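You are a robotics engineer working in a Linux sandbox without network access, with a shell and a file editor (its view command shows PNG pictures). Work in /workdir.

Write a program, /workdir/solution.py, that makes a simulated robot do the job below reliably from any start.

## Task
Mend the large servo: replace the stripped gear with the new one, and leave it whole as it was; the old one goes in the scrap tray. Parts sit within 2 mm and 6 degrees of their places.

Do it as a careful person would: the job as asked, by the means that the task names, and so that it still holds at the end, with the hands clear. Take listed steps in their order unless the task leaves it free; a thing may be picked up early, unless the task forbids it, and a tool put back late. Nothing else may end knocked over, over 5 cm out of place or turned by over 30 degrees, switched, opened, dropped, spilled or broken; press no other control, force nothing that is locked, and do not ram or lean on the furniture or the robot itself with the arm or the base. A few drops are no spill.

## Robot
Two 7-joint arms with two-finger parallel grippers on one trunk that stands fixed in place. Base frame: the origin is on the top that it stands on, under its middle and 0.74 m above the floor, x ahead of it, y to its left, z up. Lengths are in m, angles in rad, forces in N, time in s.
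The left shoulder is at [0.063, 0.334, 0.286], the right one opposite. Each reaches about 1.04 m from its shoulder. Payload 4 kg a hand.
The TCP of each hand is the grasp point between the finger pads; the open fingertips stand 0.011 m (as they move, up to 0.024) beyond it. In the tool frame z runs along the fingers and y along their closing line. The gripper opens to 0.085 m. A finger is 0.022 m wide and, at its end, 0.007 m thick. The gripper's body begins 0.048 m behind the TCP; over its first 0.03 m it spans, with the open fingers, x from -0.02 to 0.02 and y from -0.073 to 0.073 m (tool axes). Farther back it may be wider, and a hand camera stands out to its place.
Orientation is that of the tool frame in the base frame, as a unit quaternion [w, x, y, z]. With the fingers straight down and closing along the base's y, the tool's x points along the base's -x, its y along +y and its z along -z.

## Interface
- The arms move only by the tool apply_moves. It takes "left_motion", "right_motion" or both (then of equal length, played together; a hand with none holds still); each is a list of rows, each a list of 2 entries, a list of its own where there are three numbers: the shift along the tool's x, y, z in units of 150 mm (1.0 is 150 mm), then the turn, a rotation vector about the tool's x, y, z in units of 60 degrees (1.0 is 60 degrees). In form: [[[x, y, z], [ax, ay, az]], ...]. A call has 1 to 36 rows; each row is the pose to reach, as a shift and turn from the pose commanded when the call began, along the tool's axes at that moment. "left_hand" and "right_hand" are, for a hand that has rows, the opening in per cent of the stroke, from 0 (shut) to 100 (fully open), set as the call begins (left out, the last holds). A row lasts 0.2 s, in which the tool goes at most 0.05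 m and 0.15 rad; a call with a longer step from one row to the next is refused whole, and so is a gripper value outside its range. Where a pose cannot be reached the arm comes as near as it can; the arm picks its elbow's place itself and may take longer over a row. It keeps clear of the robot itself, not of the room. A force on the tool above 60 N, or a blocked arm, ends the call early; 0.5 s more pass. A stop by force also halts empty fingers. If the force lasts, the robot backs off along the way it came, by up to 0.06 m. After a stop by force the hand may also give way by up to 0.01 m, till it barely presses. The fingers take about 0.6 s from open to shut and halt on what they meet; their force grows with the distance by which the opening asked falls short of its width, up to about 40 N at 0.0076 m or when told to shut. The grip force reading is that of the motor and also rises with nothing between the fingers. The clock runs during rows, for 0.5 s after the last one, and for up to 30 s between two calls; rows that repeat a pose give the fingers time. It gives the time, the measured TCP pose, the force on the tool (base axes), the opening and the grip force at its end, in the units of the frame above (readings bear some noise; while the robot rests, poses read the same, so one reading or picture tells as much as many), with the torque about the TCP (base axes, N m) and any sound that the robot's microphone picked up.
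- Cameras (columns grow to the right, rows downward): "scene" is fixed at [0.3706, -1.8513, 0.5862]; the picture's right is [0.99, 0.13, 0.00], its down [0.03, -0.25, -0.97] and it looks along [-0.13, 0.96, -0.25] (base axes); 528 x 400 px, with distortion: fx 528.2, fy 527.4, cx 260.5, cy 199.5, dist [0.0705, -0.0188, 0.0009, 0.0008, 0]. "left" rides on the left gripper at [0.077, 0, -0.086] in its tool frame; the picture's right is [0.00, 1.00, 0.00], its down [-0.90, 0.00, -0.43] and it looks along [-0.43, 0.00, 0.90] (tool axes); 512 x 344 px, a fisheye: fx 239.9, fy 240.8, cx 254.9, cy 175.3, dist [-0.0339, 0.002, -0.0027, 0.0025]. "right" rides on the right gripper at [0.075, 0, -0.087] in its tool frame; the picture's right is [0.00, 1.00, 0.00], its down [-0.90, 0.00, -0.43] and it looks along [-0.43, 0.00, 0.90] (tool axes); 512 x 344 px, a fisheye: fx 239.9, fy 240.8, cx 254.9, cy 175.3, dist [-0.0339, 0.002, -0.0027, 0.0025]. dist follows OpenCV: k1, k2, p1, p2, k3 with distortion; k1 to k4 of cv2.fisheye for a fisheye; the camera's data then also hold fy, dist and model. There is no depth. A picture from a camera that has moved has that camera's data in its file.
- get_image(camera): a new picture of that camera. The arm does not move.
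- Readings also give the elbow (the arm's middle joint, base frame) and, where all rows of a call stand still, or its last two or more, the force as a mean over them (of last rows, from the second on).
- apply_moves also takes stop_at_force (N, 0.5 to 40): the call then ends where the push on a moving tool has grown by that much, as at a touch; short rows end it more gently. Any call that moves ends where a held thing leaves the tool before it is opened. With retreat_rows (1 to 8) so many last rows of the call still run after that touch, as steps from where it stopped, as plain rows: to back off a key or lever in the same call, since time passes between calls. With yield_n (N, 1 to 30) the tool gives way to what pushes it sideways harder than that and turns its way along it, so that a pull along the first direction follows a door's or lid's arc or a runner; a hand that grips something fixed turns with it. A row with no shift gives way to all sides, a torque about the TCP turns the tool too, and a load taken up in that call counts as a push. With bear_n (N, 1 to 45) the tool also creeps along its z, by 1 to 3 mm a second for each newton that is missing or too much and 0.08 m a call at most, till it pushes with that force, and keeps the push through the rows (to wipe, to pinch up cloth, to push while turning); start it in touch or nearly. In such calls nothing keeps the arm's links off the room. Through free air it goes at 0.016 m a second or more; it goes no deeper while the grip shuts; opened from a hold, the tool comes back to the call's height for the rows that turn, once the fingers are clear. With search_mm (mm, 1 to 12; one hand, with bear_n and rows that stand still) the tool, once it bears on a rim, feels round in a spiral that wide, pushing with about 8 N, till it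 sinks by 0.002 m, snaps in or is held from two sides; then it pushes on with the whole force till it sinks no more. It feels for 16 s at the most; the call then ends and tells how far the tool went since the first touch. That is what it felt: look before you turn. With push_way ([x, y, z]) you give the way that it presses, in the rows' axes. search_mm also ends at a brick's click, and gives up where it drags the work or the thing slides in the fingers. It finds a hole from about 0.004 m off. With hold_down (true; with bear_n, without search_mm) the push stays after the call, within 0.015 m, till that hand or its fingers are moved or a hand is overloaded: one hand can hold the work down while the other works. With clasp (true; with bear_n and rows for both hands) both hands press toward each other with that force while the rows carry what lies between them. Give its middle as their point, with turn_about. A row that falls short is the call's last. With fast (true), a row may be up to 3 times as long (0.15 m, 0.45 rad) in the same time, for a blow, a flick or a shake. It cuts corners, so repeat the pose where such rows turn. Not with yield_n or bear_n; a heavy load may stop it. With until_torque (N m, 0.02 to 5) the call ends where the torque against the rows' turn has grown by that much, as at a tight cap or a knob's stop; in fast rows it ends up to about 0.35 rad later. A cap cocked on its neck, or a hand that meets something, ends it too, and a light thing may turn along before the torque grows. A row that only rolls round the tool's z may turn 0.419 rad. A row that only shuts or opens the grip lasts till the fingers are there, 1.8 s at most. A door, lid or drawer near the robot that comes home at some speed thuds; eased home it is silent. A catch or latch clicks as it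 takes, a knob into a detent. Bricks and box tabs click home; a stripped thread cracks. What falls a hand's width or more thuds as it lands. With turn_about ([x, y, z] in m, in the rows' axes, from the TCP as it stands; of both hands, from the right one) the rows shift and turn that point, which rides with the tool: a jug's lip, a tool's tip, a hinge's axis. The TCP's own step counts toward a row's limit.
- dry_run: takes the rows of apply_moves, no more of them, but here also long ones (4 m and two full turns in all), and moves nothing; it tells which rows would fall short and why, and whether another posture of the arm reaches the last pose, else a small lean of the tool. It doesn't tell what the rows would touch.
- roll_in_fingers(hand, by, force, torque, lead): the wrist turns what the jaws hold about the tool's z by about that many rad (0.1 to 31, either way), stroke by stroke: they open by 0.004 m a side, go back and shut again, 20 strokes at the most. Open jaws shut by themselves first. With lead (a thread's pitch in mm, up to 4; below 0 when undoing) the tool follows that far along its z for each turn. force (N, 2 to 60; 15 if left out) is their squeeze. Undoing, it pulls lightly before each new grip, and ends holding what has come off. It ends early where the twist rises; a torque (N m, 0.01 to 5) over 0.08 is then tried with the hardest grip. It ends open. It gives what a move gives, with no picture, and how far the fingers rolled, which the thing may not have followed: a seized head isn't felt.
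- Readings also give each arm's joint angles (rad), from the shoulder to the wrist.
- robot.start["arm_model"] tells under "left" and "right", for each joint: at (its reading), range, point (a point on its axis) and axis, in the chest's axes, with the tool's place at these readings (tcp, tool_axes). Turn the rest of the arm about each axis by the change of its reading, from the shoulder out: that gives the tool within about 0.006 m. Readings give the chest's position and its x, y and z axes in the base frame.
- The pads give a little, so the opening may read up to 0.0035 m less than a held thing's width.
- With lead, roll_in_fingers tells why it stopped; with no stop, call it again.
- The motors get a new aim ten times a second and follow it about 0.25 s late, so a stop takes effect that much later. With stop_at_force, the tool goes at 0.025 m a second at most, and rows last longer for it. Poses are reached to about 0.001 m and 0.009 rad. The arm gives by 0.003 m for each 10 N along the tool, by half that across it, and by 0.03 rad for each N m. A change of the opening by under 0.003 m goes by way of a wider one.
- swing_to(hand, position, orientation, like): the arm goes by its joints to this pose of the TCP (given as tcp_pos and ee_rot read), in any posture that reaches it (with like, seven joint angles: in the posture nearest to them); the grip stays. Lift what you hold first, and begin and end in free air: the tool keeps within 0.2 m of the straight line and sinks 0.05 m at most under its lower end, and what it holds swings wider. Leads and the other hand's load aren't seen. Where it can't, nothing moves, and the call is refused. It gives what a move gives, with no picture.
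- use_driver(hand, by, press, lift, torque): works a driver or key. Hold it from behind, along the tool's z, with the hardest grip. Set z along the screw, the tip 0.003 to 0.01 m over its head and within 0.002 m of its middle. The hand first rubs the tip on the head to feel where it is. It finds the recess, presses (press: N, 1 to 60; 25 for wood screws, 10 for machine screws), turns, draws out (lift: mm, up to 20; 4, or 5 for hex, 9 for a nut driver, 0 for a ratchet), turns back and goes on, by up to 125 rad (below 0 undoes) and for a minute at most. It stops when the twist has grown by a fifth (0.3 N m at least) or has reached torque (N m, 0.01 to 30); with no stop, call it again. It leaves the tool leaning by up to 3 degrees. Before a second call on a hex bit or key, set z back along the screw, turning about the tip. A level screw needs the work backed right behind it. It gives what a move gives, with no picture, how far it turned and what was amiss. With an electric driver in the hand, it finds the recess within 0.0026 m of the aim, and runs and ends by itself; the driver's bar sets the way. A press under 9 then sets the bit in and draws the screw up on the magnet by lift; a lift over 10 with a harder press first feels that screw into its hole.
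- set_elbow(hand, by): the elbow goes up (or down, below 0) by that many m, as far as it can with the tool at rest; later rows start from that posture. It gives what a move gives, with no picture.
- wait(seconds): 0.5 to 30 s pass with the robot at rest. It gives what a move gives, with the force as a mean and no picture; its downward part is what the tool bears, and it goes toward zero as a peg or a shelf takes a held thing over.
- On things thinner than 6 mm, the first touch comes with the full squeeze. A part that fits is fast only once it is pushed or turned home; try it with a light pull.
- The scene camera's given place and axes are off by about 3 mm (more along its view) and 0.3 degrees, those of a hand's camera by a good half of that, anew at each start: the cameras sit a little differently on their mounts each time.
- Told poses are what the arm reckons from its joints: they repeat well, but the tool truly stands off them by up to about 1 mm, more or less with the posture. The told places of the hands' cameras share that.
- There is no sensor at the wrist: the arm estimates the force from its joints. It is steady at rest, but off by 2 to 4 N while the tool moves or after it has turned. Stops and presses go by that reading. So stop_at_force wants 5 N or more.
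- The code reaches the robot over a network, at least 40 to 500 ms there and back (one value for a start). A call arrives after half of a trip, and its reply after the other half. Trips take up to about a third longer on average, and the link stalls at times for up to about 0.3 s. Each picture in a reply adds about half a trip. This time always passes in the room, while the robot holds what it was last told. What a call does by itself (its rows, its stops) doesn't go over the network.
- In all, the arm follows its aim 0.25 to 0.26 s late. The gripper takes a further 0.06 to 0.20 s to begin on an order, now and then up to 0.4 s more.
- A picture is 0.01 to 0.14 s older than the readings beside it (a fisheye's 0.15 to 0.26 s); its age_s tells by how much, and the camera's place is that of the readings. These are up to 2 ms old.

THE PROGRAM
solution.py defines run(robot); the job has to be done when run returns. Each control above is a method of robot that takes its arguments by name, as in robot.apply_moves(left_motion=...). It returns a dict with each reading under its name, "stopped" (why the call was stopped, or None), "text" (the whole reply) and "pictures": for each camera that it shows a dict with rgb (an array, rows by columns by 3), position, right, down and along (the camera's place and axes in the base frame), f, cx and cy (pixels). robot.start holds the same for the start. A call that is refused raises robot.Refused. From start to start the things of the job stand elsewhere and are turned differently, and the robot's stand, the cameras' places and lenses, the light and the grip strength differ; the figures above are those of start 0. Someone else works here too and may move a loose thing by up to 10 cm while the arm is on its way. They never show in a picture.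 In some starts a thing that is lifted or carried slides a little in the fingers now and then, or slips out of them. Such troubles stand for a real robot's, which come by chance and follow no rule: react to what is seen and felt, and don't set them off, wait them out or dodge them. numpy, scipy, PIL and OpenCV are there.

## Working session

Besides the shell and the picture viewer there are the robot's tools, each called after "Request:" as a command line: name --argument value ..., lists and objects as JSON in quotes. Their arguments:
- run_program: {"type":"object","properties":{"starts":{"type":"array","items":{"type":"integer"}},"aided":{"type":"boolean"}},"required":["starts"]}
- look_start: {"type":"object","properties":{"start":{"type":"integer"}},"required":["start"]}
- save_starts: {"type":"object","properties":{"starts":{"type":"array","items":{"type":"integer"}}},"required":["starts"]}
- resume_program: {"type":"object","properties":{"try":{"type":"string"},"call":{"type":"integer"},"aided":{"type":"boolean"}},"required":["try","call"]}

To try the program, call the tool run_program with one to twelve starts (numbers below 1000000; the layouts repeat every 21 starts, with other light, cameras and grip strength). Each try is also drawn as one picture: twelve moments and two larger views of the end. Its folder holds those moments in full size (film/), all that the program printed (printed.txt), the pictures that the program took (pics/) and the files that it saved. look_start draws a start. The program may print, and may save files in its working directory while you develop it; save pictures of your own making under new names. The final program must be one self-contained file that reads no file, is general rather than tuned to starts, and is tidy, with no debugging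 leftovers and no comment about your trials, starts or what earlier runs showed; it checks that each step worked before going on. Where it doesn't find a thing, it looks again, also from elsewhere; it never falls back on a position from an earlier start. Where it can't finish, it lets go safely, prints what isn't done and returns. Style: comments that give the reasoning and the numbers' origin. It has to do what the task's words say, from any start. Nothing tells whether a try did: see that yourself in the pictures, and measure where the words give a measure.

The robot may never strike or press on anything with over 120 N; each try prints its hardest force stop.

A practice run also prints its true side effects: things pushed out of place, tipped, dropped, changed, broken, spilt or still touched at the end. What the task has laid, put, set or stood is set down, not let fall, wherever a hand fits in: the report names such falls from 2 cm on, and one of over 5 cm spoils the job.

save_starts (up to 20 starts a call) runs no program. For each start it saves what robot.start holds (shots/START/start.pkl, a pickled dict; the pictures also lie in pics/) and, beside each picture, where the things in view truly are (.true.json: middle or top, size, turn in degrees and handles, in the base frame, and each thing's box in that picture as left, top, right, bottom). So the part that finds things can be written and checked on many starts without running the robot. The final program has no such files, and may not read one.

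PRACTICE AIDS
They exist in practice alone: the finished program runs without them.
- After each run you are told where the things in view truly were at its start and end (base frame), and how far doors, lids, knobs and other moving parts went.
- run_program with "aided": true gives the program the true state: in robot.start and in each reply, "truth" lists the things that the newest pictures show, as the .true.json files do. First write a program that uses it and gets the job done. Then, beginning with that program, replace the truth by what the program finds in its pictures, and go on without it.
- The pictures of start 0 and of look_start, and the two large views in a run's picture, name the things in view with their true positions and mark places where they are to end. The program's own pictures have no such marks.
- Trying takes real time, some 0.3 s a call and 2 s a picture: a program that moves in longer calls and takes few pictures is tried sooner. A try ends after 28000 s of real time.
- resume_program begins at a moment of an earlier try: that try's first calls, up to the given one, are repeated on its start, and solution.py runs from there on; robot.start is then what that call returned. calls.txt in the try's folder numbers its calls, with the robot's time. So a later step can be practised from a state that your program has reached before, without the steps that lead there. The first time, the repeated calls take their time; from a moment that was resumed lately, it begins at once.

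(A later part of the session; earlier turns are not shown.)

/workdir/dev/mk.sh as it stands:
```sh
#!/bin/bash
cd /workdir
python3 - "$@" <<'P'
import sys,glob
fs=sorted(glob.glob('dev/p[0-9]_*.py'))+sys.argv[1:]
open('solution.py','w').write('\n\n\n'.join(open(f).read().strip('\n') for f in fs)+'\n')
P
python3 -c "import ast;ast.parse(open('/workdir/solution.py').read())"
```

```bash
cd /workdir && cat dev/p5_motion.py
```

```text
# ======================================================================
# The arms
# ======================================================================

STROKE = 0.085                           # full opening
ROW_SHIFT, ROW_TURN = 0.150, np.pi / 3   # the units of a row
MOST_ROWS = 36
CAMERA_IN_TOOL = np.array([0.076, 0.0, -0.087])
SAFE_HEIGHT = TALLEST + 0.05             # with the TCP this high the hand clears everything
EASY_RADIUS = 0.36                       # from its foot; the upper arm then leans outward at that height
# Every part is taken and put straight from this far above: the cover's skirt then clears the
# shaft by 13 mm, and the camera sees the part past the fingertips.
LIFT = 0.05

# The trunk as capsules (end, end, radius), measured in the scene camera's pictures:
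# its foot, the two long edges of the plate on it, and the mast that leans backward.
TRUNK = [((0.0, 0.0, 0.0), (0.0, 0.0, 0.045), 0.052),
         ((-0.11, 0.012, 0.093), (0.061, 0.012, 0.093), 0.016),
         ((-0.11, -0.012, 0.093), (0.061, -0.012, 0.093), 0.016),
         ((0.0, 0.0, 0.1), (-0.175, 0.0, 0.8), 0.02)]
SELF_MARGIN = 0.008                      # the arm model is good to 0.006 m


class Trouble(Exception):
    """A step didn't work; it can be tried again after a new look."""


class Missing(Trouble):
    """A thing wasn't found, though it was looked for from many places."""


class Link:
    """The robot's controls. It keeps the newest readings and counts what the microphone hears:
    the cover and the wheel pop as they come loose, and snap as they become fast."""

    def __init__(self, robot):
        self.robot, self.readings = robot, dict(robot.start)
        self.pops = self.snaps = 0

    def call(self, control, **arguments):
        try:
            reply = getattr(self.robot, control)(**arguments)
        except self.robot.Refused as refusal:
            raise Trouble(f"{control} was refused ({refusal})")
        self.readings.update(reply)
        heard = "".join(line for line in reply["text"].split("\n") if line.startswith("heard"))
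        self.pops += heard.count("pop")
        self.snaps += heard.count("snap")
        return reply


def finger_reach(opening):
    """How far the fingertips stand beyond the TCP: they swing on 57 mm links, from
    0.011 m when open to 0.024 m when nearly shut."""
    return min(0.024, np.sqrt(0.05715 ** 2 - (opening / 2 - 0.0049) ** 2) - 0.032)


def hand_spheres(opening):
    """Spheres (x, y, z, radius; tool frame) that cover the hand above its fingertips."""
    half, tip = opening / 2, finger_reach(opening)
    spheres = [(0, 0, -0.075, 0.024), (0, 0, -0.135, 0.042),           # palm, body
               (0, 0, -0.18, 0.042), (0, 0, -0.225, 0.042), (0, 0, -0.27, 0.05),
               (0.083, 0, -0.098, 0.02), (0.055, 0, -0.115, 0.013),    # camera on its stalk
               (-0.04, 0, -0.103, 0.024)]                              # cable box
    for side in (-1, 1):
        spheres += [(0, side * (half + 0.005), tip - 0.036, 0.013),    # finger
                    (0, side * (half + 0.014), tip - 0.06, 0.02),      # knuckles
                    (0, side * 0.048, -0.07, 0.024),
                    (0.058, side * 0.026, -0.15, 0.024)]               # the wrist's sensor bar
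    return np.array(spheres)


def fingertips(opening):
    """Spheres in the four corners of the fingertips."""
    half = opening / 2 + 0.0035
    return np.array(list(itertools.product((-0.008, 0.008), (-half, half), [finger_reach(opening) - 0.003], [0.003])))


def finger_sides(opening):
    """Spheres along the pads' edges, whose backs thicken from 7 mm at the end to 16 mm at 40 mm
    from it, and in the corners of the links, which stand out by 38 mm just above that."""
    spheres = [(x, radius, back, radius) for back, radius in ((0.011, 0.0045), (0.02, 0.006)) for x in (-0.006, 0.006)]
    return np.array([(x, side * (opening / 2 + out), finger_reach(opening) - back, radius)
                     for x, out, back, radius in spheres + [(0, 0.025, 0.053, 0.015)] for side in (-1, 1)])


def likeness_of_poses(tools, pose):
    """1 for the same pose, falling to 0 at 5 cm or about 45 degrees from it."""
    return (ramp(np.linalg.norm(tools.p - pose.p, axis=1), 0.05, 0)
            * ramp(np.linalg.norm(tools.R - pose.R, axis=(1, 2)), 1.1, 0))


def roundabout_way(a, b, clear, trail):
    """Grow a tree of clear ways from each of two states (see Arm._state) till they meet."""
    def nearest(ways, state):
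        gaps = np.linalg.norm(([way[-1] for way in ways] - state) * [1, 1, 1, 0.1, 0.2, 0.2], axis=1)
        return ways[np.argmin(gaps)], gaps.min()

    chance, trees = np.random.default_rng(0), ([[a]], [[b]])
    for corner in trail[::-1]:           # the way that the arm came by leads out of any nook
        if clear([trees[0][-1][-1], corner]):
            trees[0].append(trees[0][-1] + [corner])
    for own, other in [trees, trees[::-1]] * 400:
        aim = a + chance.random(6) * (b - a) + chance.normal(0, [0, 0.15, 0, 0.6, 0.15, 0.15])
        aim[[0, 2]] = chance.uniform([0.2, min(a[2], b[2], 0.2)], [0.6, SAFE_HEIGHT + 0.04])
        way, gap = nearest(own, aim)
        way = way + [way[-1] + (aim - way[-1]) * min(1, chance.uniform(0.03, 0.12) / gap)]
        if clear(way[-2:]):
            own.append(way)
            rest, _ = nearest(other, way[-1])
            if clear([way[-1], rest[-1]]):
                way = way + rest[::-1] if own is trees[0] else rest + way[::-1]
                for corner in range(len(way) - 2, 0, -1):
                    if clear([way[corner - 1], way[corner + 1]]):
                        del way[corner]
                return way
    return None


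class Arm:
    """One arm, always worked with its elbow up in the plane through base and wrist."""

    def __init__(self, link, name, bench):
        self.link, self.name, self.bench = link, name, bench
        self.other = None
        self.pose = self.measured        # the commanded pose, from which rows count
        self.hover = None                # where it came down from
        self.trail = []                  # the corners of its last ways
        self.home = None                 # where it waits while the other arm moves
        self.part, self.held = None, None    # what it holds, and that part's pose in the tool frame
        self.sure = False                # whether that pose can be trusted
        self.choice, self.shunned = None, []     # the pose last chosen, and those that led to trouble
        self.mount = np.zeros(3)         # correction of the camera's told place
        model = link.readings["arm_model"][name]
        joints = np.array(model["point"]) + link.readings["chest position"]
        self.limits = np.array(model["range"])
        self.side = -model["axis"][0][2]         # +1 left, -1 right: they mirror each other
        self.shoulder = np.array([joints[0, 0], joints[0, 1], joints[1, 2]])
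        self.foot = (self.shoulder * [1, 1, 0], self.shoulder, 0.05)
        self.upper = np.linalg.norm(joints[3] - joints[1])
        self.fore = np.linalg.norm(joints[5] - joints[3])
        self.hand = np.linalg.norm(np.subtract(model["tcp"], model["point"][5]))

    # ---- readings

    def read(self, what):
        return np.array(self.link.readings[f"{self.name}_{what}"], float)

    @property
    def measured(self):
        return Pose(self.read("tcp_pos"), Rotation.from_quat(np.roll(self.read("ee_rot"), -1)).as_matrix())

    @property
    def width(self):
        return float(np.clip(self.read("grip_width"), 0, STROKE))

    def capsules(self):
        """This arm as the other one's obstacle: at home, where it will be when that one moves."""
        tool, elbow = self.measured, self.read("elbow")
        if self.home is not None and self.pose is not self.home:
            tool, elbow = self.home, self.solve(self.home[None])[1][0]
        wrist = tool.p - self.hand * tool.axis
        return [(self.foot[0], self.shoulder, 0.056), (self.shoulder, elbow, 0.06), (elbow, wrist, 0.06),
                (wrist, tool.p - 0.08 * tool.axis, 0.1)]

    def load(self, opening):
        """Spheres that keep 10 mm round the fingertips and the held part."""
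        spheres = fingertips(opening)
        if self.part is not None:
            corners = self.held.apply(np.vstack([piece[::len(piece) // 8] for piece in self.part.pieces]))
            spheres = np.vstack([spheres, np.c_[corners, np.zeros(len(corners))]])
        return spheres + [0, 0, 0, 0.01]

    # ---- what can be reached, and without touching anything

    def solve(self, tools):
        """Joint angles, elbows and wrists for a row of tool poses."""
        wrist = tools.p - self.hand * tools.axis
        to = wrist - self.shoulder
        bearing = np.arctan2(to[:, 1], to[:, 0])
        cosine = ((to ** 2).sum(1) - self.upper ** 2 - self.fore ** 2) / (2 * self.upper * self.fore)
        bend = np.arccos(np.clip(cosine, -1, 1))
        pitch = (np.arctan2(np.hypot(to[:, 0], to[:, 1]), to[:, 2])
                 - np.arctan2(self.fore * np.sin(bend), self.upper + self.fore * np.cos(bend)))
        elbow = self.shoulder + self.upper * (turn_z(bearing) @ turn_y(pitch))[:, :, 2]
        # What is left for the wrist is a z-y-z turn; its last joint reads 0 with the camera outward.
        rest = (turn_z(bearing) @ turn_y(pitch + bend)).transpose(0, 2, 1) @ tools.R @ turn_z(np.pi)
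        roll = np.arctan2(rest[:, 1, 2], rest[:, 0, 2])
        rest = turn_z(-roll) @ rest
        nod, twist = np.arctan2(rest[:, 0, 2], rest[:, 2, 2]), np.arctan2(rest[:, 1, 0], rest[:, 1, 1])
        angles = np.stack([-self.side * bearing, pitch, 0 * bend, bend, self.side * roll, nod, self.side * twist], 1)
        return angles, elbow, wrist

    def slack(self, tools):
        """For a row of tool poses, how far (rad) all joints are from where they mustn't go."""
        angles = self.solve(tools)[0]
        # The elbow wanders a little by itself, so the rolling joints keep more in reserve.
        reserve = np.array([0.3, 0.1, 0.0, 0.025, 0.3, 0.1, 0.3])
        to_ends = np.minimum(angles - self.limits[:, 0], self.limits[:, 1] - angles) - reserve
        # Where two joints line up (an upright upper arm, a stretched elbow, a straight wrist)
        # the arm may come out in another posture, so it keeps to one side of those places.
        _, pitch, _, bend, roll, nod, _ = angles.T
        wrist = np.maximum(nod * np.cos(roll) - 0.08, np.minimum(nod * np.abs(np.sin(roll)) - 0.5, 2 - np.abs(roll)))
        return np.c_[to_ends, pitch - 0.04, bend - 0.3, wrist].min(1)

    def clearance(self, tools, opening, load):
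        """For a row of tool poses, the least gap (m) between this arm, with its load, and anything else."""
        _, elbow, wrist = self.solve(tools)
        spheres = np.vstack([hand_spheres(opening), load])
        hand = tools[:, None].apply(spheres[:, :3])
        share = np.linspace(0, 1, 7)[None, :, None]
        forearm = wrist[:, None] + share * (elbow - wrist)[:, None]
        upper_arm = elbow[:, None] + share[:, :4] * (self.shoulder - elbow)[:, None]
        centres, radii = np.concatenate([hand, forearm, upper_arm], 1), np.r_[spheres[:, 3], np.full(11, 0.052)]
        gaps = [distance_to_segment(centres, a, b) - radii - radius for a, b, radius in TRUNK + self.other.capsules()]
        gaps.append(distance_to_segment(hand, *self.foot[:2]) - spheres[:, 3] - 0.055)
        return np.minimum(np.hstack(gaps).min(1) - SELF_MARGIN, self.bench.headroom(centres, radii).min(1))

    def room(self, tools, opening, load=np.zeros((0, 4))):
        """The clearance, or -1 where a pose can't be reached."""
        return np.where(self.slack(tools) > 0, self.clearance(tools, opening, load), -1.0)

    def effort(self, tools, opening, way=UP, tips_fit=False):
        """How awkward it is to come to each of these poses from LIFT along the way; inf where it can't be done.

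        tips_fit: the fingertips' room is known otherwise (the models are too coarse within the servo or the tray).
        """
        room = np.min([self.room(tools.shifted(back * way), opening) for back in (0, LIFT / 2, LIFT)], 0)
        tips = np.vstack([fingertips(opening), finger_sides(opening)])
        free = tips_fit | (self.bench.headroom(tools[:, None].apply(tips[:, :3]), tips[:, 3]).min(1) > 0)
        angles = self.solve(tools)[0]
        cost = (4 * (np.pi - tools.tilt) + 2 * ramp(room, 0.015, 0) + ramp(np.abs(angles[:, 6]), 1.6, 2.8)
                + ramp(angles[:, 3], self.limits[3, 1] - 0.12, self.limits[3, 1]))
        if not tips_fit:
            # The map is blank close round a part, so each corner of the fingertips prefers to have
            # bare bench all round it. That turns the closing line along whatever the part lies against.
            corners = box(0.022, opening + 0.007, 0, finger_reach(opening) - 0.003)[1::2]
            across = np.linspace(-CELL, CELL, 5)
            beside = tools[:, None, None].apply(corners[:, None] + list(itertools.product(across, across, [0])))
            cost += 8 * (self.bench.carved[cells_under(beside)] > beside[..., 2]).mean(2).max(1)
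        return np.where(free & (room > 0), cost, np.inf)

    def distance(self, tools):
        """How far these poses are from the present one, in m; a radian of twist counts as 0.1 m."""
        twist = self.solve(tools)[0][:, 6] - self.solve(self.pose[None])[0][0, 6]
        return np.linalg.norm(tools.p - self.pose.p, axis=1) + 0.1 * np.abs(twist)

    # ---- ways through free air

    def _state(self, pose, near=0.0):
        """A pose as (radius, arc round the arm's foot, z, twist, tilt about x, tilt about y).

        A straight line in these numbers swings round the foot. The twist counts from the arm's
        own bearing, so it never winds the wrist past its end either.
        """
        tilt = tip_over(-pose.axis)
        level = Pose(pose.p, turn(-tilt) @ pose.R)
        x, y, z = pose.p - self.foot[0]
        to = pose.p - self.hand * pose.axis - self.shoulder
        twist = near + wrap(level.yaw - np.arctan2(to[1], to[0]) - near)
        return np.r_[np.hypot(x, y), EASY_RADIUS * np.arctan2(y, x), z, twist, tilt[:2]]

    def _poses(self, states):
        radius, arc, z, twist = states[:, :4].T
        places = Pose(self.foot[0], turn_z(arc / EASY_RADIUS)).apply(np.c_[radius, 0 * z, z])
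        tilt = turn(np.c_[states[:, 4:], 0 * z])
        to = places + self.hand * tilt[:, :, 2] - self.shoulder
        return Pose(places, tilt @ turn_z(twist + np.arctan2(to[:, 1], to[:, 0])) @ FINGERS_DOWN)

    def _along(self, corners, shift, angle):
        """Poses along straight lines between states, in steps of this shift and angle at most."""
        states = [corners[0]]
        for a, b in zip(corners, corners[1:]):
            eighths = self._poses(np.linspace(a, b, 9))
            length = 8 * np.linalg.norm(np.diff(eighths.p, axis=0), axis=1).max()
            swing = 8 * np.linalg.norm(turn_of(eighths.R[1:] @ eighths.R[:-1].transpose(0, 2, 1)), axis=1).max()
            count = int(np.ceil(round(max(length / shift, swing / angle), 3)))
            states.extend(np.linspace(a, b, count + 1)[1:])
        return self._poses(np.array(states[1:] or states))

    def _plan(self, goal, opening):
        """A clear way, as its corners: straight, else up, across and down, else any. None if there is none."""
        a, b = self._state(self.pose, -self.side * self.read("joint angles")[6]), self._state(goal)
        load = self.load(opening)
        ends = [(end, self.clearance(end[None], opening, load)[0] - 0.002) for end in (self.pose, goal)]
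        first_slack = min(self.slack(self.pose[None])[0] - 0.01, 0)
        if abs(a[3]) > np.pi:            # with its elbow aside, the arm may start with over half a turn to unwind
            first_slack = min(first_slack, self.slack(self._poses(np.r_[a[:3], np.pi, a[4:]][None]))[0] - 0.01)

        def clear(way):
            """Where an end itself is tight, the way may be as tight straight over it; and
            within 3 cm of it, it may use up as much of the load's margin."""
            tools, need = self._along(way, 0.012, 0.12), 0.0
            for end, gap in ends:
                near = np.linalg.norm(tools.p - end.p, axis=1) < 0.03
                need = np.minimum(need, np.where(apart(tools, end) < 0.005, gap, near * max(gap, -0.01)))
            return ((self.slack(tools) >= first_slack * (apart(tools, self.pose) < 0.15)).all()
                    and (self.clearance(tools, opening, load) >= need).all())

        heights = max(a[2], b[2]) + np.array([0, 0.03, 0.07, 0.12])
        ways = [[a, b]] + [[a, np.r_[a[:2], z, a[3:]], np.r_[b[:2], z, b[3:]], b] for z in heights]
        low, high = sorted((a, b), key=lambda end: end[2])
        if low[2] < TALLEST < high[2]:   # the map misses overhangs, so it is best to cross above them all
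            ways[:0] = [[a, np.r_[max(low[0], EASY_RADIUS), arc, high[2], low[3], 0, 0], b]
                        for arc in (low[1], 0.75 * low[1] + 0.25 * high[1])]
        return next(filter(clear, ways), None) or roundabout_way(a, b, clear, self.trail)

    # ---- moving

    def _rows(self, poses):
        steps = [self.pose.inverse() * pose for pose in poses]
        return [[(step.p / ROW_SHIFT).tolist(), (turn_of(step.R) / ROW_TURN).tolist()] for step in steps]

    def _play(self, poses, opening=None, **options):
        """One call of apply_moves through these poses. Gives the reason if something stopped it."""
        options[f"{self.name}_motion"] = self._rows(poses)
        if opening is not None:
            options[f"{self.name}_hand"] = float(np.clip(100 * opening / STROKE, 0, 100))
        reply = self.link.call("apply_moves", **options)
        stop = reply["stopped"] or ""
        short = "out of reach" in reply["text"]
        if "on the row's line" in stop:
            way = unit(poses[-1].p - self.pose.p)
            self.pose = Pose(self.pose.p + way * (way @ (self.measured.p - self.pose.p)), poses[-1].R)
        else:
            self.pose = self.measured if stop or short else poses[-1]
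        # The thinnest things ever held are a gear's disc and the shaft's tip, at 6 mm; a bare pin has 3 mm.
        if self.part is not None and self.width < 0.0045:
            part, self.part = self.part, None
            part.last_pose = self.measured * self.held
            raise Trouble(f"the {part.name} slipped out of the fingers")
        if short:
            raise Trouble("the arm fell short of a pose")
        return stop

    def _follow(self, poses, opening=None):
        if stop := self._play(poses, opening):
            raise Trouble(f"a move was cut short ({stop})")

    def _mind_elbow(self):
        """On a long way the elbow drifts aside, where it could meet a wall."""
        if np.linalg.norm(self.read("elbow") - self.solve(self.pose[None])[1][0]) > 0.09:
            self.link.call("set_elbow", hand=self.name, by=0.2)

    def _line(self, goal, step):
        shift, swing = goal.p - self.pose.p, turn_of(goal.R @ self.pose.R.T)
        count = int(np.clip(np.ceil(max(np.linalg.norm(shift) / step, np.linalg.norm(swing) / 0.1)), 1, MOST_ROWS))
        return [Pose(self.pose.p + shift * k / count, turn(swing * k / count) @ self.pose.R)
                for k in range(1, count + 1)]

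    def slide(self, goal, step=0.012):
        """A straight move, with step metres a row."""
        self._follow(self._line(goal, step))

    def feel(self, depth, force=6.0, step=0.002, way=UP):
        """Go this far down the way, or till a touch. True if it touched."""
        return bool(self._play(self._line(self.pose.shifted(-depth * way), step), stop_at_force=force))

    def search(self):
        """Feel round for the hole, pressing downward."""
        if not self._play([self.pose] * 5, bear_n=10, search_mm=4, push_way=(self.pose.R.T @ -UP).tolist()):
            self.pose = self.measured.raised(-0.003)     # it still presses, and gives 3 mm for these 10 N

    def set_fingers(self, opening):
        self._follow([self.pose] * 3, opening)

    def travel(self, goal, opening=None):
        """Go through free air, once the other arm is at home. False if there is no clear way."""
        way = self._plan(goal, max(self.width, opening or 0.0))
        if way is None:
            return False
        if goal is not self.home:
            self.other.go_home()
        # A part is carried at 0.1 m/s, an empty hand goes at nearly the rows' limit.
        # Two still rows let it settle, as a picture may be a quarter of a second old.
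        self.hover, self.trail = None, self.trail[-20:] + way[:-1]
        poses = list(self._along(way, 0.04 if self.part is None else 0.02, 0.135))
        opening = opening if abs((opening or 0) - self.width) > 0.003 else None
        while len(poses) > 15:
            self._follow(poses[:11], opening)
            self._mind_elbow()
            poses, opening = poses[11:], None
        self._follow(poses + [goal] * 2, opening)
        # An earlier stop may have left the commanded pose some mm from where the tool came to rest.
        # In free air, where poses are reached to 1 mm and 0.009 rad, that shows and is put right.
        miss = goal.inverse() * self.measured
        if np.linalg.norm(miss.p) > 0.0013 or np.linalg.norm(turn_of(miss.R)) > 0.015:
            self.pose = self.measured
            self._follow([goal] * 2)
        self._mind_elbow()
        self.hover = goal
        return True

    def back_off(self):
        """Go back up to where the last travel ended."""
        if self.hover is None or self.pose is self.hover:
            return
        if self.part is not None and self.part.snaps and self.pose.p[2] > DECK:
            # The shaft comes along with the wheel for 5 mm, till its gear meets the cover. A jerk
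            # there would loosen the cover too, so what snaps is drawn off at 4 mm/s.
            self.slide(self.pose.raised(0.011), 0.0008)
        self.slide(self.hover, 0.012 if self.part is None else 0.005)
        self.hover = None

    def refuses(self, pose):
        """Close by its own body, the robot knows better than the model what it can't reach."""
        reply = self.link.call("dry_run", **{f"{self.name}_motion": self._rows([pose])})
        return "no clear posture reaches" in reply["text"]

    def travel_to_best(self, tools, costs, opening=None, onward=None):
        """Go to the cheapest of these poses that there is a way to, and from which the
        onward pose can be reached. Gives its index, or None."""
        costs = costs + 2 * self.distance(tools) + self.dislike(tools)
        patience = 40
        while patience > 0 and np.isfinite(costs.min()):
            index = np.argmin(costs)
            self.choice = tools[index]
            self.other.go_home()
            if onward is not None and self.refuses(onward[index]):
                patience -= 1
            elif self.travel(tools[index], opening):
                return index
            else:
                patience -= 8            # a search for a way that isn't there takes seconds
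            costs += 2 * likeness_of_poses(tools, tools[index])
            costs[index] = np.inf
        return None

    def dislike(self, tools):
        return sum(4 * likeness_of_poses(tools, pose) for pose in self.shunned)

    def shun_last_choice(self):
        """After trouble, so that the same thing isn't simply done again."""
        if self.choice is not None:
            self.shunned.append(self.choice)
        self.choice = None

    def stations(self, bearings):
        """Poses high over the bench, with the camera outward; bearings above 0 are to the arm's own side."""
        yaws = self.side * np.radians(bearings)
        return Pose(self.foot[0] + EASY_RADIUS * turn_z(yaws)[..., 0] + SAFE_HEIGHT * UP, tool_down(yaws))

    def take_station(self):
        """From wherever it starts to the station straight ahead, in the posture that solve() assumes.
        False if there is no clear way."""
        station, too_low = self.stations(0), TALLEST + finger_reach(STROKE) + 0.015 - self.pose.p[2]
        if too_low > 0.001:
            self.slide(self.pose.raised(too_low))
        if not self.travel(station, STROKE):
            return False
        if self.read("joint angles")[1] < 0:
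            # The shoulder is flipped over, which costs reach and which no rows undo.
            # A swing by the joints does; it may sink by 0.05 m.
            high = station.raised(0.04)
            self.slide(high)
            with contextlib.suppress(Trouble):       # refused: it works on with the reach that it has
                self.link.call("swing_to", hand=self.name, position=high.p.tolist(),
                               orientation=self.read("ee_rot").tolist(), like=self.solve(high[None])[0][0].tolist())
                self.pose = self.measured
            self.travel(station)
        return True

    def choose_home(self):
        """As far round to its own side as the room has been seen to be free, with 3 cm to spare."""
        stations = self.stations(np.arange(75, -1, -15))
        roomy = self.room(stations, STROKE, hand_spheres(STROKE)[:8] + [0, 0, 0, 0.03]) > 0
        self.home = stations[np.argmax(roomy)] if roomy.any() else self.pose

    def go_home(self):
        if self.home is not None and self.pose is not self.home and not self.travel(self.home):
            raise Trouble(f"the {self.name} arm finds no way out")
```

```bash
cd /workdir && cat dev/x_drop.py && bash dev/mk.sh dev/x_debug.py dev/x_drop.py
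```

```text
def _test(robot):
    # test build only: let go of the part once per step, somewhere on its way
    rng=np.random.default_rng(int(abs(robot.start['pictures']['left']['f'])*1e6)%2**31)
    St=dict(armed=False)
    pers=Job.persist; fol=Arm._follow
    def persist(s,step,*p):
        St['armed']=bool(p); return pers(s,step,*p)
    def follow(s,poses,opening=None):
        if St['armed'] and s.part is not None and _sys._getframe(1).f_code.co_name=='travel' and len(poses)>3:
            St['armed']=False
            k=int(np.clip(rng.uniform(-.1,1.1)*(len(poses)-2),0,len(poses)-2))
            if s.part.name=='stripped gear': k//=2
            if k: fol(s,poses[:k])
            part,s.part=s.part,None; log('DROP',part.name,k,len(poses),(s.measured*s.held).p*1000)
            fol(s,poses[k:k+3],s.width+.008); s.part=part
            s.set_fingers(0)
        return fol(s,poses,opening)
    Job.persist=persist; Arm._follow=follow
    _run(robot)
```

Request:
run_program --starts '[7000,7003,7014,7016,7017,7020,7025,7026]' --aided true

```text
start 7000: the program ran to its end; ended at 2074 s after 865 calls; force stops 0; side effects: none; picture: runs/045_start7000/film.png
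truly, at the start (base frame, m): new gear middle [0.064, 0.237, 0.008], turned 51.0 degrees; gear cover middle [0.177, 0.03, 0.062], turned -90.0 degrees; drive wheel middle [0.177, 0.014, 0.086], turned -90.0 degrees; scrap top [0.133, -0.146, 0.004], turned -58.0 degrees; leaflet middle [0.366, 0.134, 0.133], turned -91.0 degrees; trackball ball middle [0.295, -0.176, 0.025], turned 154.0 degrees; small dish middle [0.295, -0.176, 0.011], turned -109.0 degrees; position card middle [0.466, -0.435, 0.124], turned -90.0 degrees; gear holder middle [0.2, 0.225, 0.011], turned -100.0 degrees; small dish middle [0.227, 0.42, 0.011], turned -90.0 degrees; scrap tray middle [0.133, -0.146, 0.012], turned -58.0 degrees
truly, at the end (base frame, m): gear cover middle [0.177, 0.03, 0.062], turned -91.0 degrees; drive wheel middle [0.12, 0.141, 0.008], turned 118.0 degrees; stripped gear middle [0.135, -0.145, 0.012], turned -92.0 degrees; scrap top [0.134, -0.147, 0.004], turned -59.0 degrees; position card middle [0.466, -0.435, 0.124], turned -90.0 degrees; puzzle piece middle [0.217, 0.615, 0.009], turned -88.0 degrees; puzzle piece middle [0.077, 0.615, 0.009], turned -93.0 degrees; puzzle piece middle [0.217, 0.518, 0.009], turned 179.0 degrees; puzzle piece middle [0.077, 0.518, 0.009], turned -1.0 degrees; puzzle piece middle [0.077, 0.421, 0.009], turned -177.0 degrees; small dish middle [0.227, 0.42, 0.011], turned -90.0 degrees
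Trying again: the drive wheel slipped out of the fingers.
Trying again: the gear cover slipped out of the fingers.
Trying again: the output gear slipped out of the fingers.
Trying again: the stripped gear slipped out of the fingers.
Trying again: the new gear slipped out of the fingers.
Trying again: the output gear slipped out of the fingers.
Trying again: the gear cover slipped out of the fingers.
Trying again: the drive wheel slipped out of the fingers.
Trying again: the drive wheel doesn't go home.
Trying again: the drive wheel doesn't go home.
Trying again: the drive wheel doesn't go home.
Trying again: the drive wheel doesn't go home.
Trying again: the drive wheel doesn't go home.
Trying again: the drive wheel doesn't go home.
Trying again: the drive wheel slipped out of the fingers.
Trying again: the drive wheel doesn't go home.
Trying again: the drive wheel doesn't go home.
Trying again: the drive wheel doesn't go home.
Not done: fitting the drive wheel (the drive wheel doesn't go home).
Not done: pressing all home.
Not done: looking the servo over.
Not done: putting the stripped gear in the tray.

start 7003: the program ran to its end; ended at 1044 s after 614 calls; force stops 0; side effects: none; picture: runs/045_start7003/film.png
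truly, at the start (base frame, m): new gear middle [0.26, 0.147, 0.008], turned 53.0 degrees; gear cover middle [0.177, 0.03, 0.062], turned -90.0 degrees; drive wheel middle [0.177, 0.014, 0.086], turned -90.0 degrees; scrap top [0.181, -0.138, 0.004], turned -100.0 degrees; leaflet middle [0.453, 0.066, 0.133], turned -89.0 degrees; trackball ball middle [0.289, -0.137, 0.025], turned 154.0 degrees; small dish middle [0.289, -0.137, 0.011], turned -109.0 degrees; scrap tray middle [0.181, -0.138, 0.012], turned -100.0 degrees; gear holder middle [0.151, 0.186, 0.011], turned -123.0 degrees
truly, at the end (base frame, m): new gear middle [0.177, 0.033, 0.06], turned -6.0 degrees; gear cover middle [0.177, 0.03, 0.062], turned -90.0 degrees; drive wheel middle [0.177, 0.014, 0.086], turned -149.0 degrees; stripped gear middle [0.186, -0.118, 0.012], turned -113.0 degrees; scrap top [0.181, -0.138, 0.004], turned -100.0 degrees; position card middle [0.466, -0.435, 0.124], turned -90.0 degrees; puzzle piece middle [0.217, 0.615, 0.009], turned -88.0 degrees; puzzle piece middle [0.077, 0.615, 0.009], turned -93.0 degrees; puzzle piece middle [0.217, 0.518, 0.009], turned 179.0 degrees; puzzle piece middle [0.077, 0.518, 0.009], turned -1.0 degrees; puzzle piece middle [0.077, 0.421, 0.009], turned -177.0 degrees; small dish middle [0.227, 0.42, 0.011], turned -90.0 degrees
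Trying again: the drive wheel slipped out of the fingers.
Trying again: the gear cover slipped out of the fingers.
Trying again: the gear cover is no longer where it was.
Trying again: the fingers shut to 78.1 mm, which isn't the gear cover.
Trying again: the gear cover is no longer where it was.
Trying again: the output gear slipped out of the fingers.
Trying again: the stripped gear slipped out of the fingers.
Trying again: the new gear slipped out of the fingers.
Trying again: the output gear slipped out of the fingers.
Trying again: the output gear slipped out of the fingers.
Trying again: the gear cover slipped out of the fingers.
Trying again: the drive wheel slipped out of the fingers.
The servo is mended, and the stripped gear lies in the scrap tray.

start 7014: the program ran to its end; ended at 433 s after 270 calls; force stops 0; side effects: sv horn on the floor; picture: runs/045_start7014/film.png
truly, at the start (base frame, m): new gear middle [0.071, -0.227, 0.012], turned 65.0 degrees; gear cover middle [0.123, -0.23, 0.062], turned 90.0 degrees; drive wheel middle [0.123, -0.214, 0.086], turned 90.0 degrees; scrap top [0.262, -0.112, 0.004], turned 114.0 degrees; gear holder middle [0.214, -0.41, 0.011], turned 84.0 degrees; puzzle piece middle [0.223, -0.621, 0.009], turned 3.0 degrees; scrap tray middle [0.262, -0.112, 0.012], turned 114.0 degrees; puzzle piece middle [0.223, -0.718, 0.009], turned 179.0 degrees
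truly, at the end (base frame, m): output gear middle [0.123, -0.215, 0.069], turned 90.0 degrees; gear cover middle [0.123, -0.23, 0.062], turned 90.0 degrees; scrap top [0.262, -0.112, 0.004], turned 114.0 degrees; puzzle piece middle [0.223, -0.718, 0.009], turned 179.0 degrees; puzzle piece middle [0.083, -0.718, 0.009], turned -1.0 degrees; puzzle piece middle [0.223, -0.621, 0.009], turned 3.0 degrees; small dish middle [0.073, -0.62, 0.011], turned 90.0 degrees; puzzle piece middle [0.223, -0.815, 0.009], turned 87.0 degrees; puzzle piece middle [0.083, -0.815, 0.009], turned 92.0 degrees; gear holder middle [0.214, -0.41, 0.011], turned 84.0 degrees
Trying again: the drive wheel slipped out of the fingers.
Not done: taking off the drive wheel (the drive wheel is nowhere to be seen).
Not done: taking off the gear cover.
Not done: taking off the output gear.
Not done: putting the stripped gear in the tray.
Not done: fitting the new gear.
Not done: fitting the output gear.
Not done: fitting the gear cover.
Not done: fitting the drive wheel.
Not done: pressing all home.
Not done: looking the servo over.
Not done: putting the stripped gear in the tray.

start 7016: the program ran to its end; ended at 742 s after 473 calls; force stops 0; side effects: none; picture: runs/045_start7016/film.png
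truly, at the start (base frame, m): new gear middle [0.266, 0.554, 0.008], turned -84.0 degrees; gear cover middle [0.173, 0.52, 0.062], turned 90.0 degrees; drive wheel middle [0.173, 0.536, 0.086], turned 90.0 degrees; scrap top [0.093, 0.598, 0.004], turned 62.0 degrees; trackball ball middle [0.099, 0.749, 0.025], turned 16.0 degrees; scrap tray middle [0.093, 0.598, 0.012], turned 62.0 degrees; small dish middle [0.099, 0.749, 0.011], turned 113.0 degrees; puzzle piece middle [0.273, 0.032, 0.009], turned 179.0 degrees; puzzle piece middle [0.273, 0.129, 0.009], turned 3.0 degrees; puzzle piece middle [0.273, -0.065, 0.009], turned 87.0 degrees; puzzle piece middle [0.133, 0.032, 0.009], turned -1.0 degrees; leaflet middle [-0.119, 0.442, 0.133], turned 84.0 degrees; small dish middle [0.123, 0.13, 0.011], turned 90.0 degrees; puzzle piece middle [0.133, -0.065, 0.009], turned 92.0 degrees
truly, at the end (base frame, m): gear cover middle [0.173, 0.52, 0.062], turned 90.0 degrees; drive wheel middle [0.173, 0.536, 0.086], turned -91.0 degrees; stripped gear middle [0.09, 0.601, 0.012], turned 77.0 degrees; scrap top [0.093, 0.598, 0.004], turned 62.0 degrees; trackball ball middle [0.099, 0.749, 0.025], turned 16.0 degrees; small dish middle [0.099, 0.749, 0.011], turned 113.0 degrees; scrap tray middle [0.093, 0.598, 0.012], turned 62.0 degrees; leaflet middle [-0.119, 0.442, 0.133], turned 84.0 degrees; puzzle piece middle [0.273, -0.065, 0.009], turned 87.0 degrees
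Trying again: the drive wheel slipped out of the fingers.
Trying again: the gear cover slipped out of the fingers.
Trying again: the output gear slipped out of the fingers.
Trying again: the stripped gear slipped out of the fingers.
Trying again: the new gear slipped out of the fingers.
Trying again: the fingers shut to 3.2 mm, which isn't the new gear.
Trying again: the output gear slipped out of the fingers.
Trying again: the gear cover slipped out of the fingers.
Trying again: the drive wheel slipped out of the fingers.
The servo is mended, and the stripped gear lies in the scrap tray.

start 7017: the program ran to its end; ended at 1119 s after 565 calls; force stops 0; side effects: none; picture: runs/045_start7017/film.png
truly, at the start (base frame, m): new gear middle [0.119, 0.22, 0.02], turned -101.0 degrees; gear cover middle [0.177, 0.03, 0.062], turned -90.0 degrees; drive wheel middle [0.177, 0.014, 0.086], turned -90.0 degrees; scrap top [0.067, -0.151, 0.004], turned -92.0 degrees; leaflet middle [0.461, 0.106, 0.133], turned -91.0 degrees; trackball ball middle [0.246, -0.151, 0.025], turned 167.0 degrees; small dish middle [0.246, -0.151, 0.011], turned -96.0 degrees; small dish middle [0.227, 0.42, 0.011], turned -90.0 degrees; scrap tray middle [0.067, -0.151, 0.012], turned -92.0 degrees
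truly, at the end (base frame, m): new gear middle [0.177, 0.033, 0.06], turned -4.0 degrees; gear cover middle [0.177, 0.03, 0.062], turned -91.0 degrees; drive wheel middle [0.177, 0.014, 0.086], turned 90.0 degrees; stripped gear middle [0.066, -0.132, 0.012], turned 147.0 degrees; scrap top [0.067, -0.151, 0.004], turned -92.0 degrees; position card middle [0.466, -0.435, 0.124], turned -90.0 degrees; puzzle piece middle [0.217, 0.615, 0.009], turned -88.0 degrees; puzzle piece middle [0.077, 0.615, 0.009], turned -93.0 degrees; puzzle piece middle [0.217, 0.518, 0.009], turned 179.0 degrees; puzzle piece middle [0.077, 0.518, 0.009], turned -1.0 degrees; puzzle piece middle [0.077, 0.421, 0.009], turned -177.0 degrees; small dish middle [0.227, 0.42, 0.011], turned -90.0 degrees
Trying again: the drive wheel slipped out of the fingers.
Trying again: the drive wheel is no longer where it was.
Trying again: the gear cover slipped out of the fingers.
Trying again: the output gear slipped out of the fingers.
Trying again: the stripped gear slipped out of the fingers.
Trying again: the new gear slipped out of the fingers.
Trying again: the output gear slipped out of the fingers.
Trying again: the gear cover slipped out of the fingers.
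Trying again: the drive wheel slipped out of the fingers.
The servo is mended, and the stripped gear lies in the scrap tray.

start 7020: the program ran to its end; ended at 1125 s after 659 calls; force stops 0; side effects: none; picture: runs/045_start7020/film.png
truly, at the start (base frame, m): new gear middle [0.095, -0.154, 0.008], turned 88.0 degrees; gear cover middle [0.123, -0.23, 0.062], turned 90.0 degrees; drive wheel middle [0.123, -0.214, 0.086], turned 90.0 degrees; scrap top [0.135, -0.009, 0.004], turned 65.0 degrees; puzzle piece middle [0.223, -0.621, 0.009], turned 3.0 degrees; puzzle piece middle [0.223, -0.718, 0.009], turned 179.0 degrees; gear holder middle [0.248, -0.42, 0.011], turned 130.0 degrees
truly, at the end (base frame, m): output gear middle [0.123, -0.214, 0.069], turned 96.0 degrees; gear cover middle [0.123, -0.23, 0.062], turned 89.0 degrees; drive wheel middle [0.123, -0.214, 0.086], turned -30.0 degrees; stripped gear middle [0.135, -0.009, 0.012], turned 17.0 degrees; scrap top [0.135, -0.009, 0.004], turned 65.0 degrees; puzzle piece middle [0.223, -0.718, 0.009], turned 179.0 degrees; puzzle piece middle [0.083, -0.718, 0.009], turned -1.0 degrees; puzzle piece middle [0.223, -0.621, 0.009], turned 3.0 degrees; small dish middle [0.073, -0.62, 0.011], turned 90.0 degrees; puzzle piece middle [0.223, -0.815, 0.009], turned 87.0 degrees; puzzle piece middle [0.083, -0.815, 0.009], turned 92.0 degrees; gear holder middle [0.248, -0.42, 0.011], turned 130.0 degrees
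Trying again: the drive wheel slipped out of the fingers.
Trying again: the gear cover slipped out of the fingers.
Trying again: the gear cover is no longer where it was.
Trying again: the output gear slipped out of the fingers.
Trying again: the stripped gear slipped out of the fingers.
Trying again: the new gear slipped out of the fingers.
Trying again: the output gear slipped out of the fingers.
Trying again: the gear cover slipped out of the fingers.
Trying again: the drive wheel slipped out of the fingers.
The servo is mended, and the stripped gear lies in the scrap tray.

start 7025: the program ran to its end; ended at 790 s after 491 calls; force stops 0; side effects: none; picture: runs/045_start7025/film.png
truly, at the start (base frame, m): new gear middle [0.124, 0.007, 0.011], turned 0.0 degrees; gear cover middle [0.177, 0.03, 0.062], turned -90.0 degrees; drive wheel middle [0.177, 0.014, 0.086], turned -90.0 degrees; scrap top [0.274, 0.076, 0.004], turned -76.0 degrees; leaflet middle [0.449, 0.009, 0.133], turned -89.0 degrees; trackball ball middle [0.24, -0.15, 0.025], turned -177.0 degrees; small dish middle [0.24, -0.15, 0.011], turned -80.0 degrees; scrap tray middle [0.274, 0.076, 0.012], turned -76.0 degrees; position card middle [0.466, -0.435, 0.124], turned -90.0 degrees; small dish middle [0.227, 0.42, 0.011], turned -90.0 degrees
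truly, at the end (base frame, m): gear cover middle [0.177, 0.03, 0.062], turned -90.0 degrees; drive wheel middle [0.177, 0.015, 0.086], turned 87.0 degrees; stripped gear middle [0.271, 0.089, 0.012], turned -39.0 degrees; scrap top [0.275, 0.076, 0.004], turned -76.0 degrees; position card middle [0.466, -0.435, 0.124], turned -90.0 degrees; puzzle piece middle [0.217, 0.615, 0.009], turned -88.0 degrees; puzzle piece middle [0.077, 0.615, 0.009], turned -93.0 degrees; puzzle piece middle [0.217, 0.518, 0.009], turned 179.0 degrees; puzzle piece middle [0.077, 0.518, 0.009], turned -1.0 degrees; puzzle piece middle [0.077, 0.421, 0.009], turned -177.0 degrees; small dish middle [0.227, 0.42, 0.011], turned -90.0 degrees
Trying again: the drive wheel slipped out of the fingers.
Trying again: the gear cover slipped out of the fingers.
Trying again: the output gear slipped out of the fingers.
Trying again: the stripped gear slipped out of the fingers.
Trying again: the new gear is no longer where it was.
Trying again: the new gear slipped out of the fingers.
Trying again: the fingers shut to 3.3 mm, which isn't the new gear.
Trying again: the output gear slipped out of the fingers.
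Trying again: the gear cover slipped out of the fingers.
Trying again: the drive wheel slipped out of the fingers.
The servo is mended, and the stripped gear lies in the scrap tray.

start 7026: the program ran to its end; ended at 773 s after 481 calls; force stops 0; side effects: none; picture: runs/045_start7026/film.png
truly, at the start (base frame, m): new gear middle [0.056, 0.134, 0.014], turned 162.0 degrees; gear cover middle [0.127, 0.08, 0.062], turned -90.0 degrees; drive wheel middle [0.127, 0.064, 0.086], turned -90.0 degrees; scrap top [0.144, -0.131, 0.004], turned -71.0 degrees; leaflet middle [0.366, 0.165, 0.133], turned -82.0 degrees; trackball ball middle [0.261, -0.119, 0.025], turned 173.0 degrees; small dish middle [0.261, -0.119, 0.011], turned -91.0 degrees; scrap tray middle [0.144, -0.131, 0.012], turned -71.0 degrees; position card middle [0.416, -0.385, 0.124], turned -90.0 degrees
truly, at the end (base frame, m): gear cover middle [0.127, 0.08, 0.062], turned -90.0 degrees; drive wheel middle [0.127, 0.064, 0.086], turned -180.0 degrees; stripped gear middle [0.148, -0.12, 0.012], turned 74.0 degrees; scrap top [0.142, -0.128, 0.004], turned -71.0 degrees; position card middle [0.416, -0.385, 0.124], turned -90.0 degrees; puzzle piece middle [0.167, 0.665, 0.009], turned -88.0 degrees; puzzle piece middle [0.167, 0.568, 0.009], turned 179.0 degrees; puzzle piece middle [0.027, 0.665, 0.009], turned -93.0 degrees; puzzle piece middle [0.027, 0.568, 0.009], turned -1.0 degrees; small dish middle [0.177, 0.47, 0.011], turned -90.0 degrees; puzzle piece middle [0.027, 0.471, 0.009], turned -177.0 degrees
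Trying again: the drive wheel slipped out of the fingers.
Trying again: the gear cover slipped out of the fingers.
Trying again: the output gear slipped out of the fingers.
Trying again: the stripped gear slipped out of the fingers.
Trying again: the new gear slipped out of the fingers.
Trying again: the fingers shut to 3.2 mm, which isn't the new gear.
Trying again: the output gear slipped out of the fingers.
Trying again: the gear cover slipped out of the fingers.
Trying again: the drive wheel slipped out of the fingers.
The servo is mended, and the stripped gear lies in the scrap tray.
```

```bash
cd /workdir && bash dev/mk.sh && cmp solution.py keep/v11.py; cat dev/sum.sh; bash dev/sum.sh runs/045_start7000/log.txt 150 > /tmp/s.txt; wc /tmp/s.txt; grep -n "DROP" /tmp/s.txt
```

```text
#!/bin/bash
# sum.sh log : one short line per event
grep -E "SLIP|DROP|found (gear|drive|output|new|stripped)|TROUBLE|set_fingers<pick|set_fingers<let_go|STEP" "$1" | sed -E 's/ err \[[^]]*\] F \[[^]]*\]//; s/ elb.*//; s/set_fingers<//; s/\.[0-9]([] ])/\1/g; s/ +/ /g; s/ \| .*//' | cut -c1-${2:-150}
  97 1360 6535 /tmp/s.txt
7:[61 114s] DROP drive wheel 3 11 [162 56 101]
15:[124 233s] DROP gear cover 0 14 [176 29 98]
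21:[160 302s] DROP output gear 6 10 [214 -72 63. ]
26:[187 343s] DROP stripped gear 4 12 [161 -39 84. ]
33:[242 438s] DROP new gear 2 14 [ 99 194 56]
40:[288 528s] DROP output gear 0 10 [ 218 -104 50]
47:[331 605s] DROP gear cover 14 16 [176 29 99]
55:[382 704s] DROP drive wheel 2 11 [ 91. 141 58]
```

```bash
cd /workdir && sed -n 28,75p /tmp/s.txt; grep -n "" runs/045_start7000/log.txt | awk -F'[][ ]' '$2>=300 && $2<=445' | grep -E "insert|search|heard|snap|pop" | sed -E 's/ elb.*\|/ |/; s/ +/ /g' | cut -c1-230 | head -50
```

```text
[210 374s] found stripped gear [151 -77 0. ] yaw -112 tilt 0 TRUE [0.153, -0.076, 0.008] z [0.0, 0.016] yaw -63 tilt 0
[217 394s] r follow<pick 3 [151 -77 31] yaw 53 tilt 179 w 10.4
[224 407s] r follow<let_go 3 [ 138. -143 37. ] yaw 23 tilt 168 w 20.3
[232 418s] STEP mount new gear cpu 42
[240 433s] r follow<pick 3 [ 64 235 34] yaw -44 tilt 160 w 10.4
[242 438s] DROP new gear 2 14 [ 99 194 56]
[244 441s] TROUBLE the new gear slipped out of the fingers
[262 469s] found new gear [101 204 0. ] yaw -12 tilt 0 TRUE [0.102, 0.205, 0.008] z [0.0, 0.016] yaw 54 tilt 0
[273 500s] r follow<pick 3 [101 204 31] yaw -27 tilt 179 w 10.4
[280 515s] r follow<let_go 3 [176 32 84] yaw 74 tilt 179 w 20.3
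[281 517s] STEP mount output gear cpu 49
[287 525s] r follow<pick 3 [ 217 -105. 41] yaw 59 tilt 179 w 8.5
[288 528s] DROP output gear 0 10 [ 218 -104 50]
[290 531s] TROUBLE the output gear slipped out of the fingers
[307 555s] found output gear [218 -98 0. ] yaw -109 tilt 0 TRUE [0.219, -0.098, 0.017] z [0.0, 0.034] yaw -103 tilt 0
[313 567s] r follow<pick 3 [219 -99 42] yaw 146 tilt 179 w 8.5
[321 585s] r follow<let_go 3 [178 13 93] yaw 164 tilt 179 w 18.7
[322 586s] STEP mount gear cover cpu 54
[329 598s] r follow<pick 3 [79 79 31] yaw 29 tilt 179 w 36.0
[331 605s] DROP gear cover 14 16 [176 29 99]
[333 608s] TROUBLE the gear cover slipped out of the fingers
[351 645s] r follow<pick 3 [184 28. 83] yaw 68 tilt 168 w 36.0
[358 661s] r follow<let_go 3 [220 -99 30] yaw 68 tilt 180 w 46.1
[365 670s] r follow<pick 3 [ 219 -100 30] yaw 67 tilt 180 w 36.0
[373 688s] r follow<let_go 3 [177. 27 84] yaw 89 tilt 178 w 46.1
[374 690s] STEP mount drive wheel cpu 64
[380 700s] r follow<pick 3 [ 75 155 29] yaw 13 tilt 179 w 28.1
[382 704s] DROP drive wheel 2 11 [ 91. 141 58]
[384 707s] TROUBLE the drive wheel slipped out of the fingers
[401 732s] found drive wheel [146 100 20] yaw -161 tilt 163 TRUE [0.147, 0.098, 0.012] z [-0.001, 0.026] yaw -12 tilt 156
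[408 749s] r follow<pick 3 [141 91 30] yaw 140 tilt 162 w 25.2
[414 764s] r follow<let_go 3 [ 71 154 25] yaw 50 tilt 137 w 35.6
[431 788s] found drive wheel [ 83 147 0. ] yaw 127 tilt 0 TRUE [0.084, 0.148, 0.008] z [0.0, 0.015] yaw -23 tilt 0
[437 799s] r follow<pick 3 [ 83 148 29. ] yaw -157 tilt 180 w 28.1
[459 902s] TROUBLE the drive wheel doesn't go home
[467 920s] r follow<let_go 3 [120 139 27] yaw 15 tilt 179 w 38.0
[483 940s] found drive wheel [119 139 0. ] yaw -60 tilt 0 TRUE [0.12, 0.14, 0.008] z [0.0, 0.015] yaw 150 tilt 0
[489 953s] r follow<pick 3 [120 138 29] yaw 164 tilt 179 w 27.5
[509 1042s] TROUBLE the drive wheel doesn't go home
[517 1060s] r follow<let_go 3 [121 139 28] yaw 134 tilt 179 w 38.0
[531 1078s] found drive wheel [120 139 0. ] yaw -88 tilt 0 TRUE [0.121, 0.14, 0.008] z [0.0, 0.015] yaw 121 tilt 0
[537 1091s] r follow<pick 3 [120 139 29. ] yaw 1 tilt 179 w 27.5
[557 1177s] TROUBLE the drive wheel doesn't go home
[565 1194s] r follow<let_go 3 [120 140 28] yaw -0 tilt 179 w 38.0
[582 1217s] found drive wheel [120 140. 0. ] yaw -88 tilt 0 TRUE [0.121, 0.14, 0.008] z [0.0, 0.015] yaw 121 tilt 0
[588 1230s] r follow<pick 3 [121. 140 28] yaw 151 tilt 179 w 27.5
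[608 1327s] TROUBLE the drive wheel doesn't go home
[616 1345s] r follow<let_go 3 [119 140 27] yaw 150 tilt 180 w 38.0
309:[316 572s] insert output gear [176.9 13.9 94.3] yaw 164.6 tilt 179.9
310:[317 575s] r feel<insert<mount 7 [177.5 13.5 111. ] yaw 164.7 tilt 179.7 err [ 0.6 -0.4 -0.3] F [-1.4 1.3 0.7] w 8.5 elb 31 q 0.43 -0.19 0.13 0.66 1.51
311:[318 576s] r follow<slide<insert 1 [176.6 13.8 111.2] yaw 164.8 tilt 179.9 err [ 0.2 -0.6 -0.1] F [-1.1 1. 0.4] w 8.5 elb 31 q 0.43 -0.19 0.13 0.66 1.51
312:[319 578s] r feel<insert<mount 12 [176.4 13.6 105.2] yaw 164.7 tilt 179.7 err [ 0. -0.8 -0. ] F [-0.1 -0.3 -0.2] w 8.5 elb 31 q 0.45 -0.19 0.13 0.64 1.50 stopped in row 6 (right hand): the force on the tool changed by as muc
313:[320 583s] r search<insert<mount 5 [178.4 13.4 93.8] yaw 164.7 tilt 179.4 err [0. 0. 0.] F [-1.1 0.2 0.1] w 8.5 elb 33 q 0.47 -0.19 0.14 0.59 1.50 the right tool went since the first touch: [0.002, -0.0002, -0.0111] stopped in
361:[368 676s] insert gear cover [176.6 29.7 79.9] yaw 89.5 tilt 180.0
362:[369 679s] r feel<insert<mount 6 [176.9 29.6 101.5] yaw 89.4 tilt 179.7 err [ 0.3 -0.1 -0.4] F [-0.7 -1. -2.4] w 36.0 elb 20 q 0.47 0.19 -0.15 0.65 0.46
363:[370 680s] r follow<slide<insert 1 [176.9 30. 101.6] yaw 89.4 tilt 179.6 err [ 0.5 0.2 -0.3] F [-0.8 -0.8 -1.7] w 36.0 elb 20 q 0.47 0.19 -0.15 0.65 0.46
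364:[371 683s] r feel<insert<mount 15 [176.8 29.3 86.4] yaw 89.4 tilt 179.6 err [ 0.4 -0.5 -0. ] F [ 1.2 -0.8 1.9] w 36.0 elb 20 q 0.50 0.17 -0.15 0.61 0.46 stopped in row 10 (right hand): the force on the tool changed by as mu
365:[372 687s] r search<insert<mount 5 [177. 27.8 84.8] yaw 89.4 tilt 178.7 err [0. 0. 0.] F [ 1.1 -0.7 1.5] w 36.0 elb 18 q 0.49 0.16 -0.15 0.56 0.47 the right tool went since the first touch: [-0.0002, -0.0019, -0.0012] heard: s
433:[442 810s] insert drive wheel [176.5 14. 107. ] yaw -15.1 tilt 180.0
434:[443 813s] r feel<insert<mount 8 [176.5 13.7 119.6] yaw -14.9 tilt 179.6 err [ 0. -0.3 -0.4] F [ 0.9 0.8 -0.1] w 28.1 elb 81 q 0.45 0.65 -0.40 0.75 -1.08
435:[444 814s] r follow<slide<insert 1 [176.5 14.1 120.1] yaw -14.9 tilt 179.6 err [ 0. -0.2 0.1] F [ 1.1 1.1 -0.2] w 28.1 elb 81 q 0.45 0.65 -0.40 0.75 -1.08
436:[445 817s] r feel<insert<mount 11 [176.4 14.1 103.9] yaw -14.9 tilt 179.6 err [-0.1 -0.2 -0. ] F [-0.8 -2.1 1.4] w 28.1 elb 82 q 0.49 0.62 -0.43 0.70 -1.05 stopped in row 11 (right hand): the force on the tool changed by as mu
```

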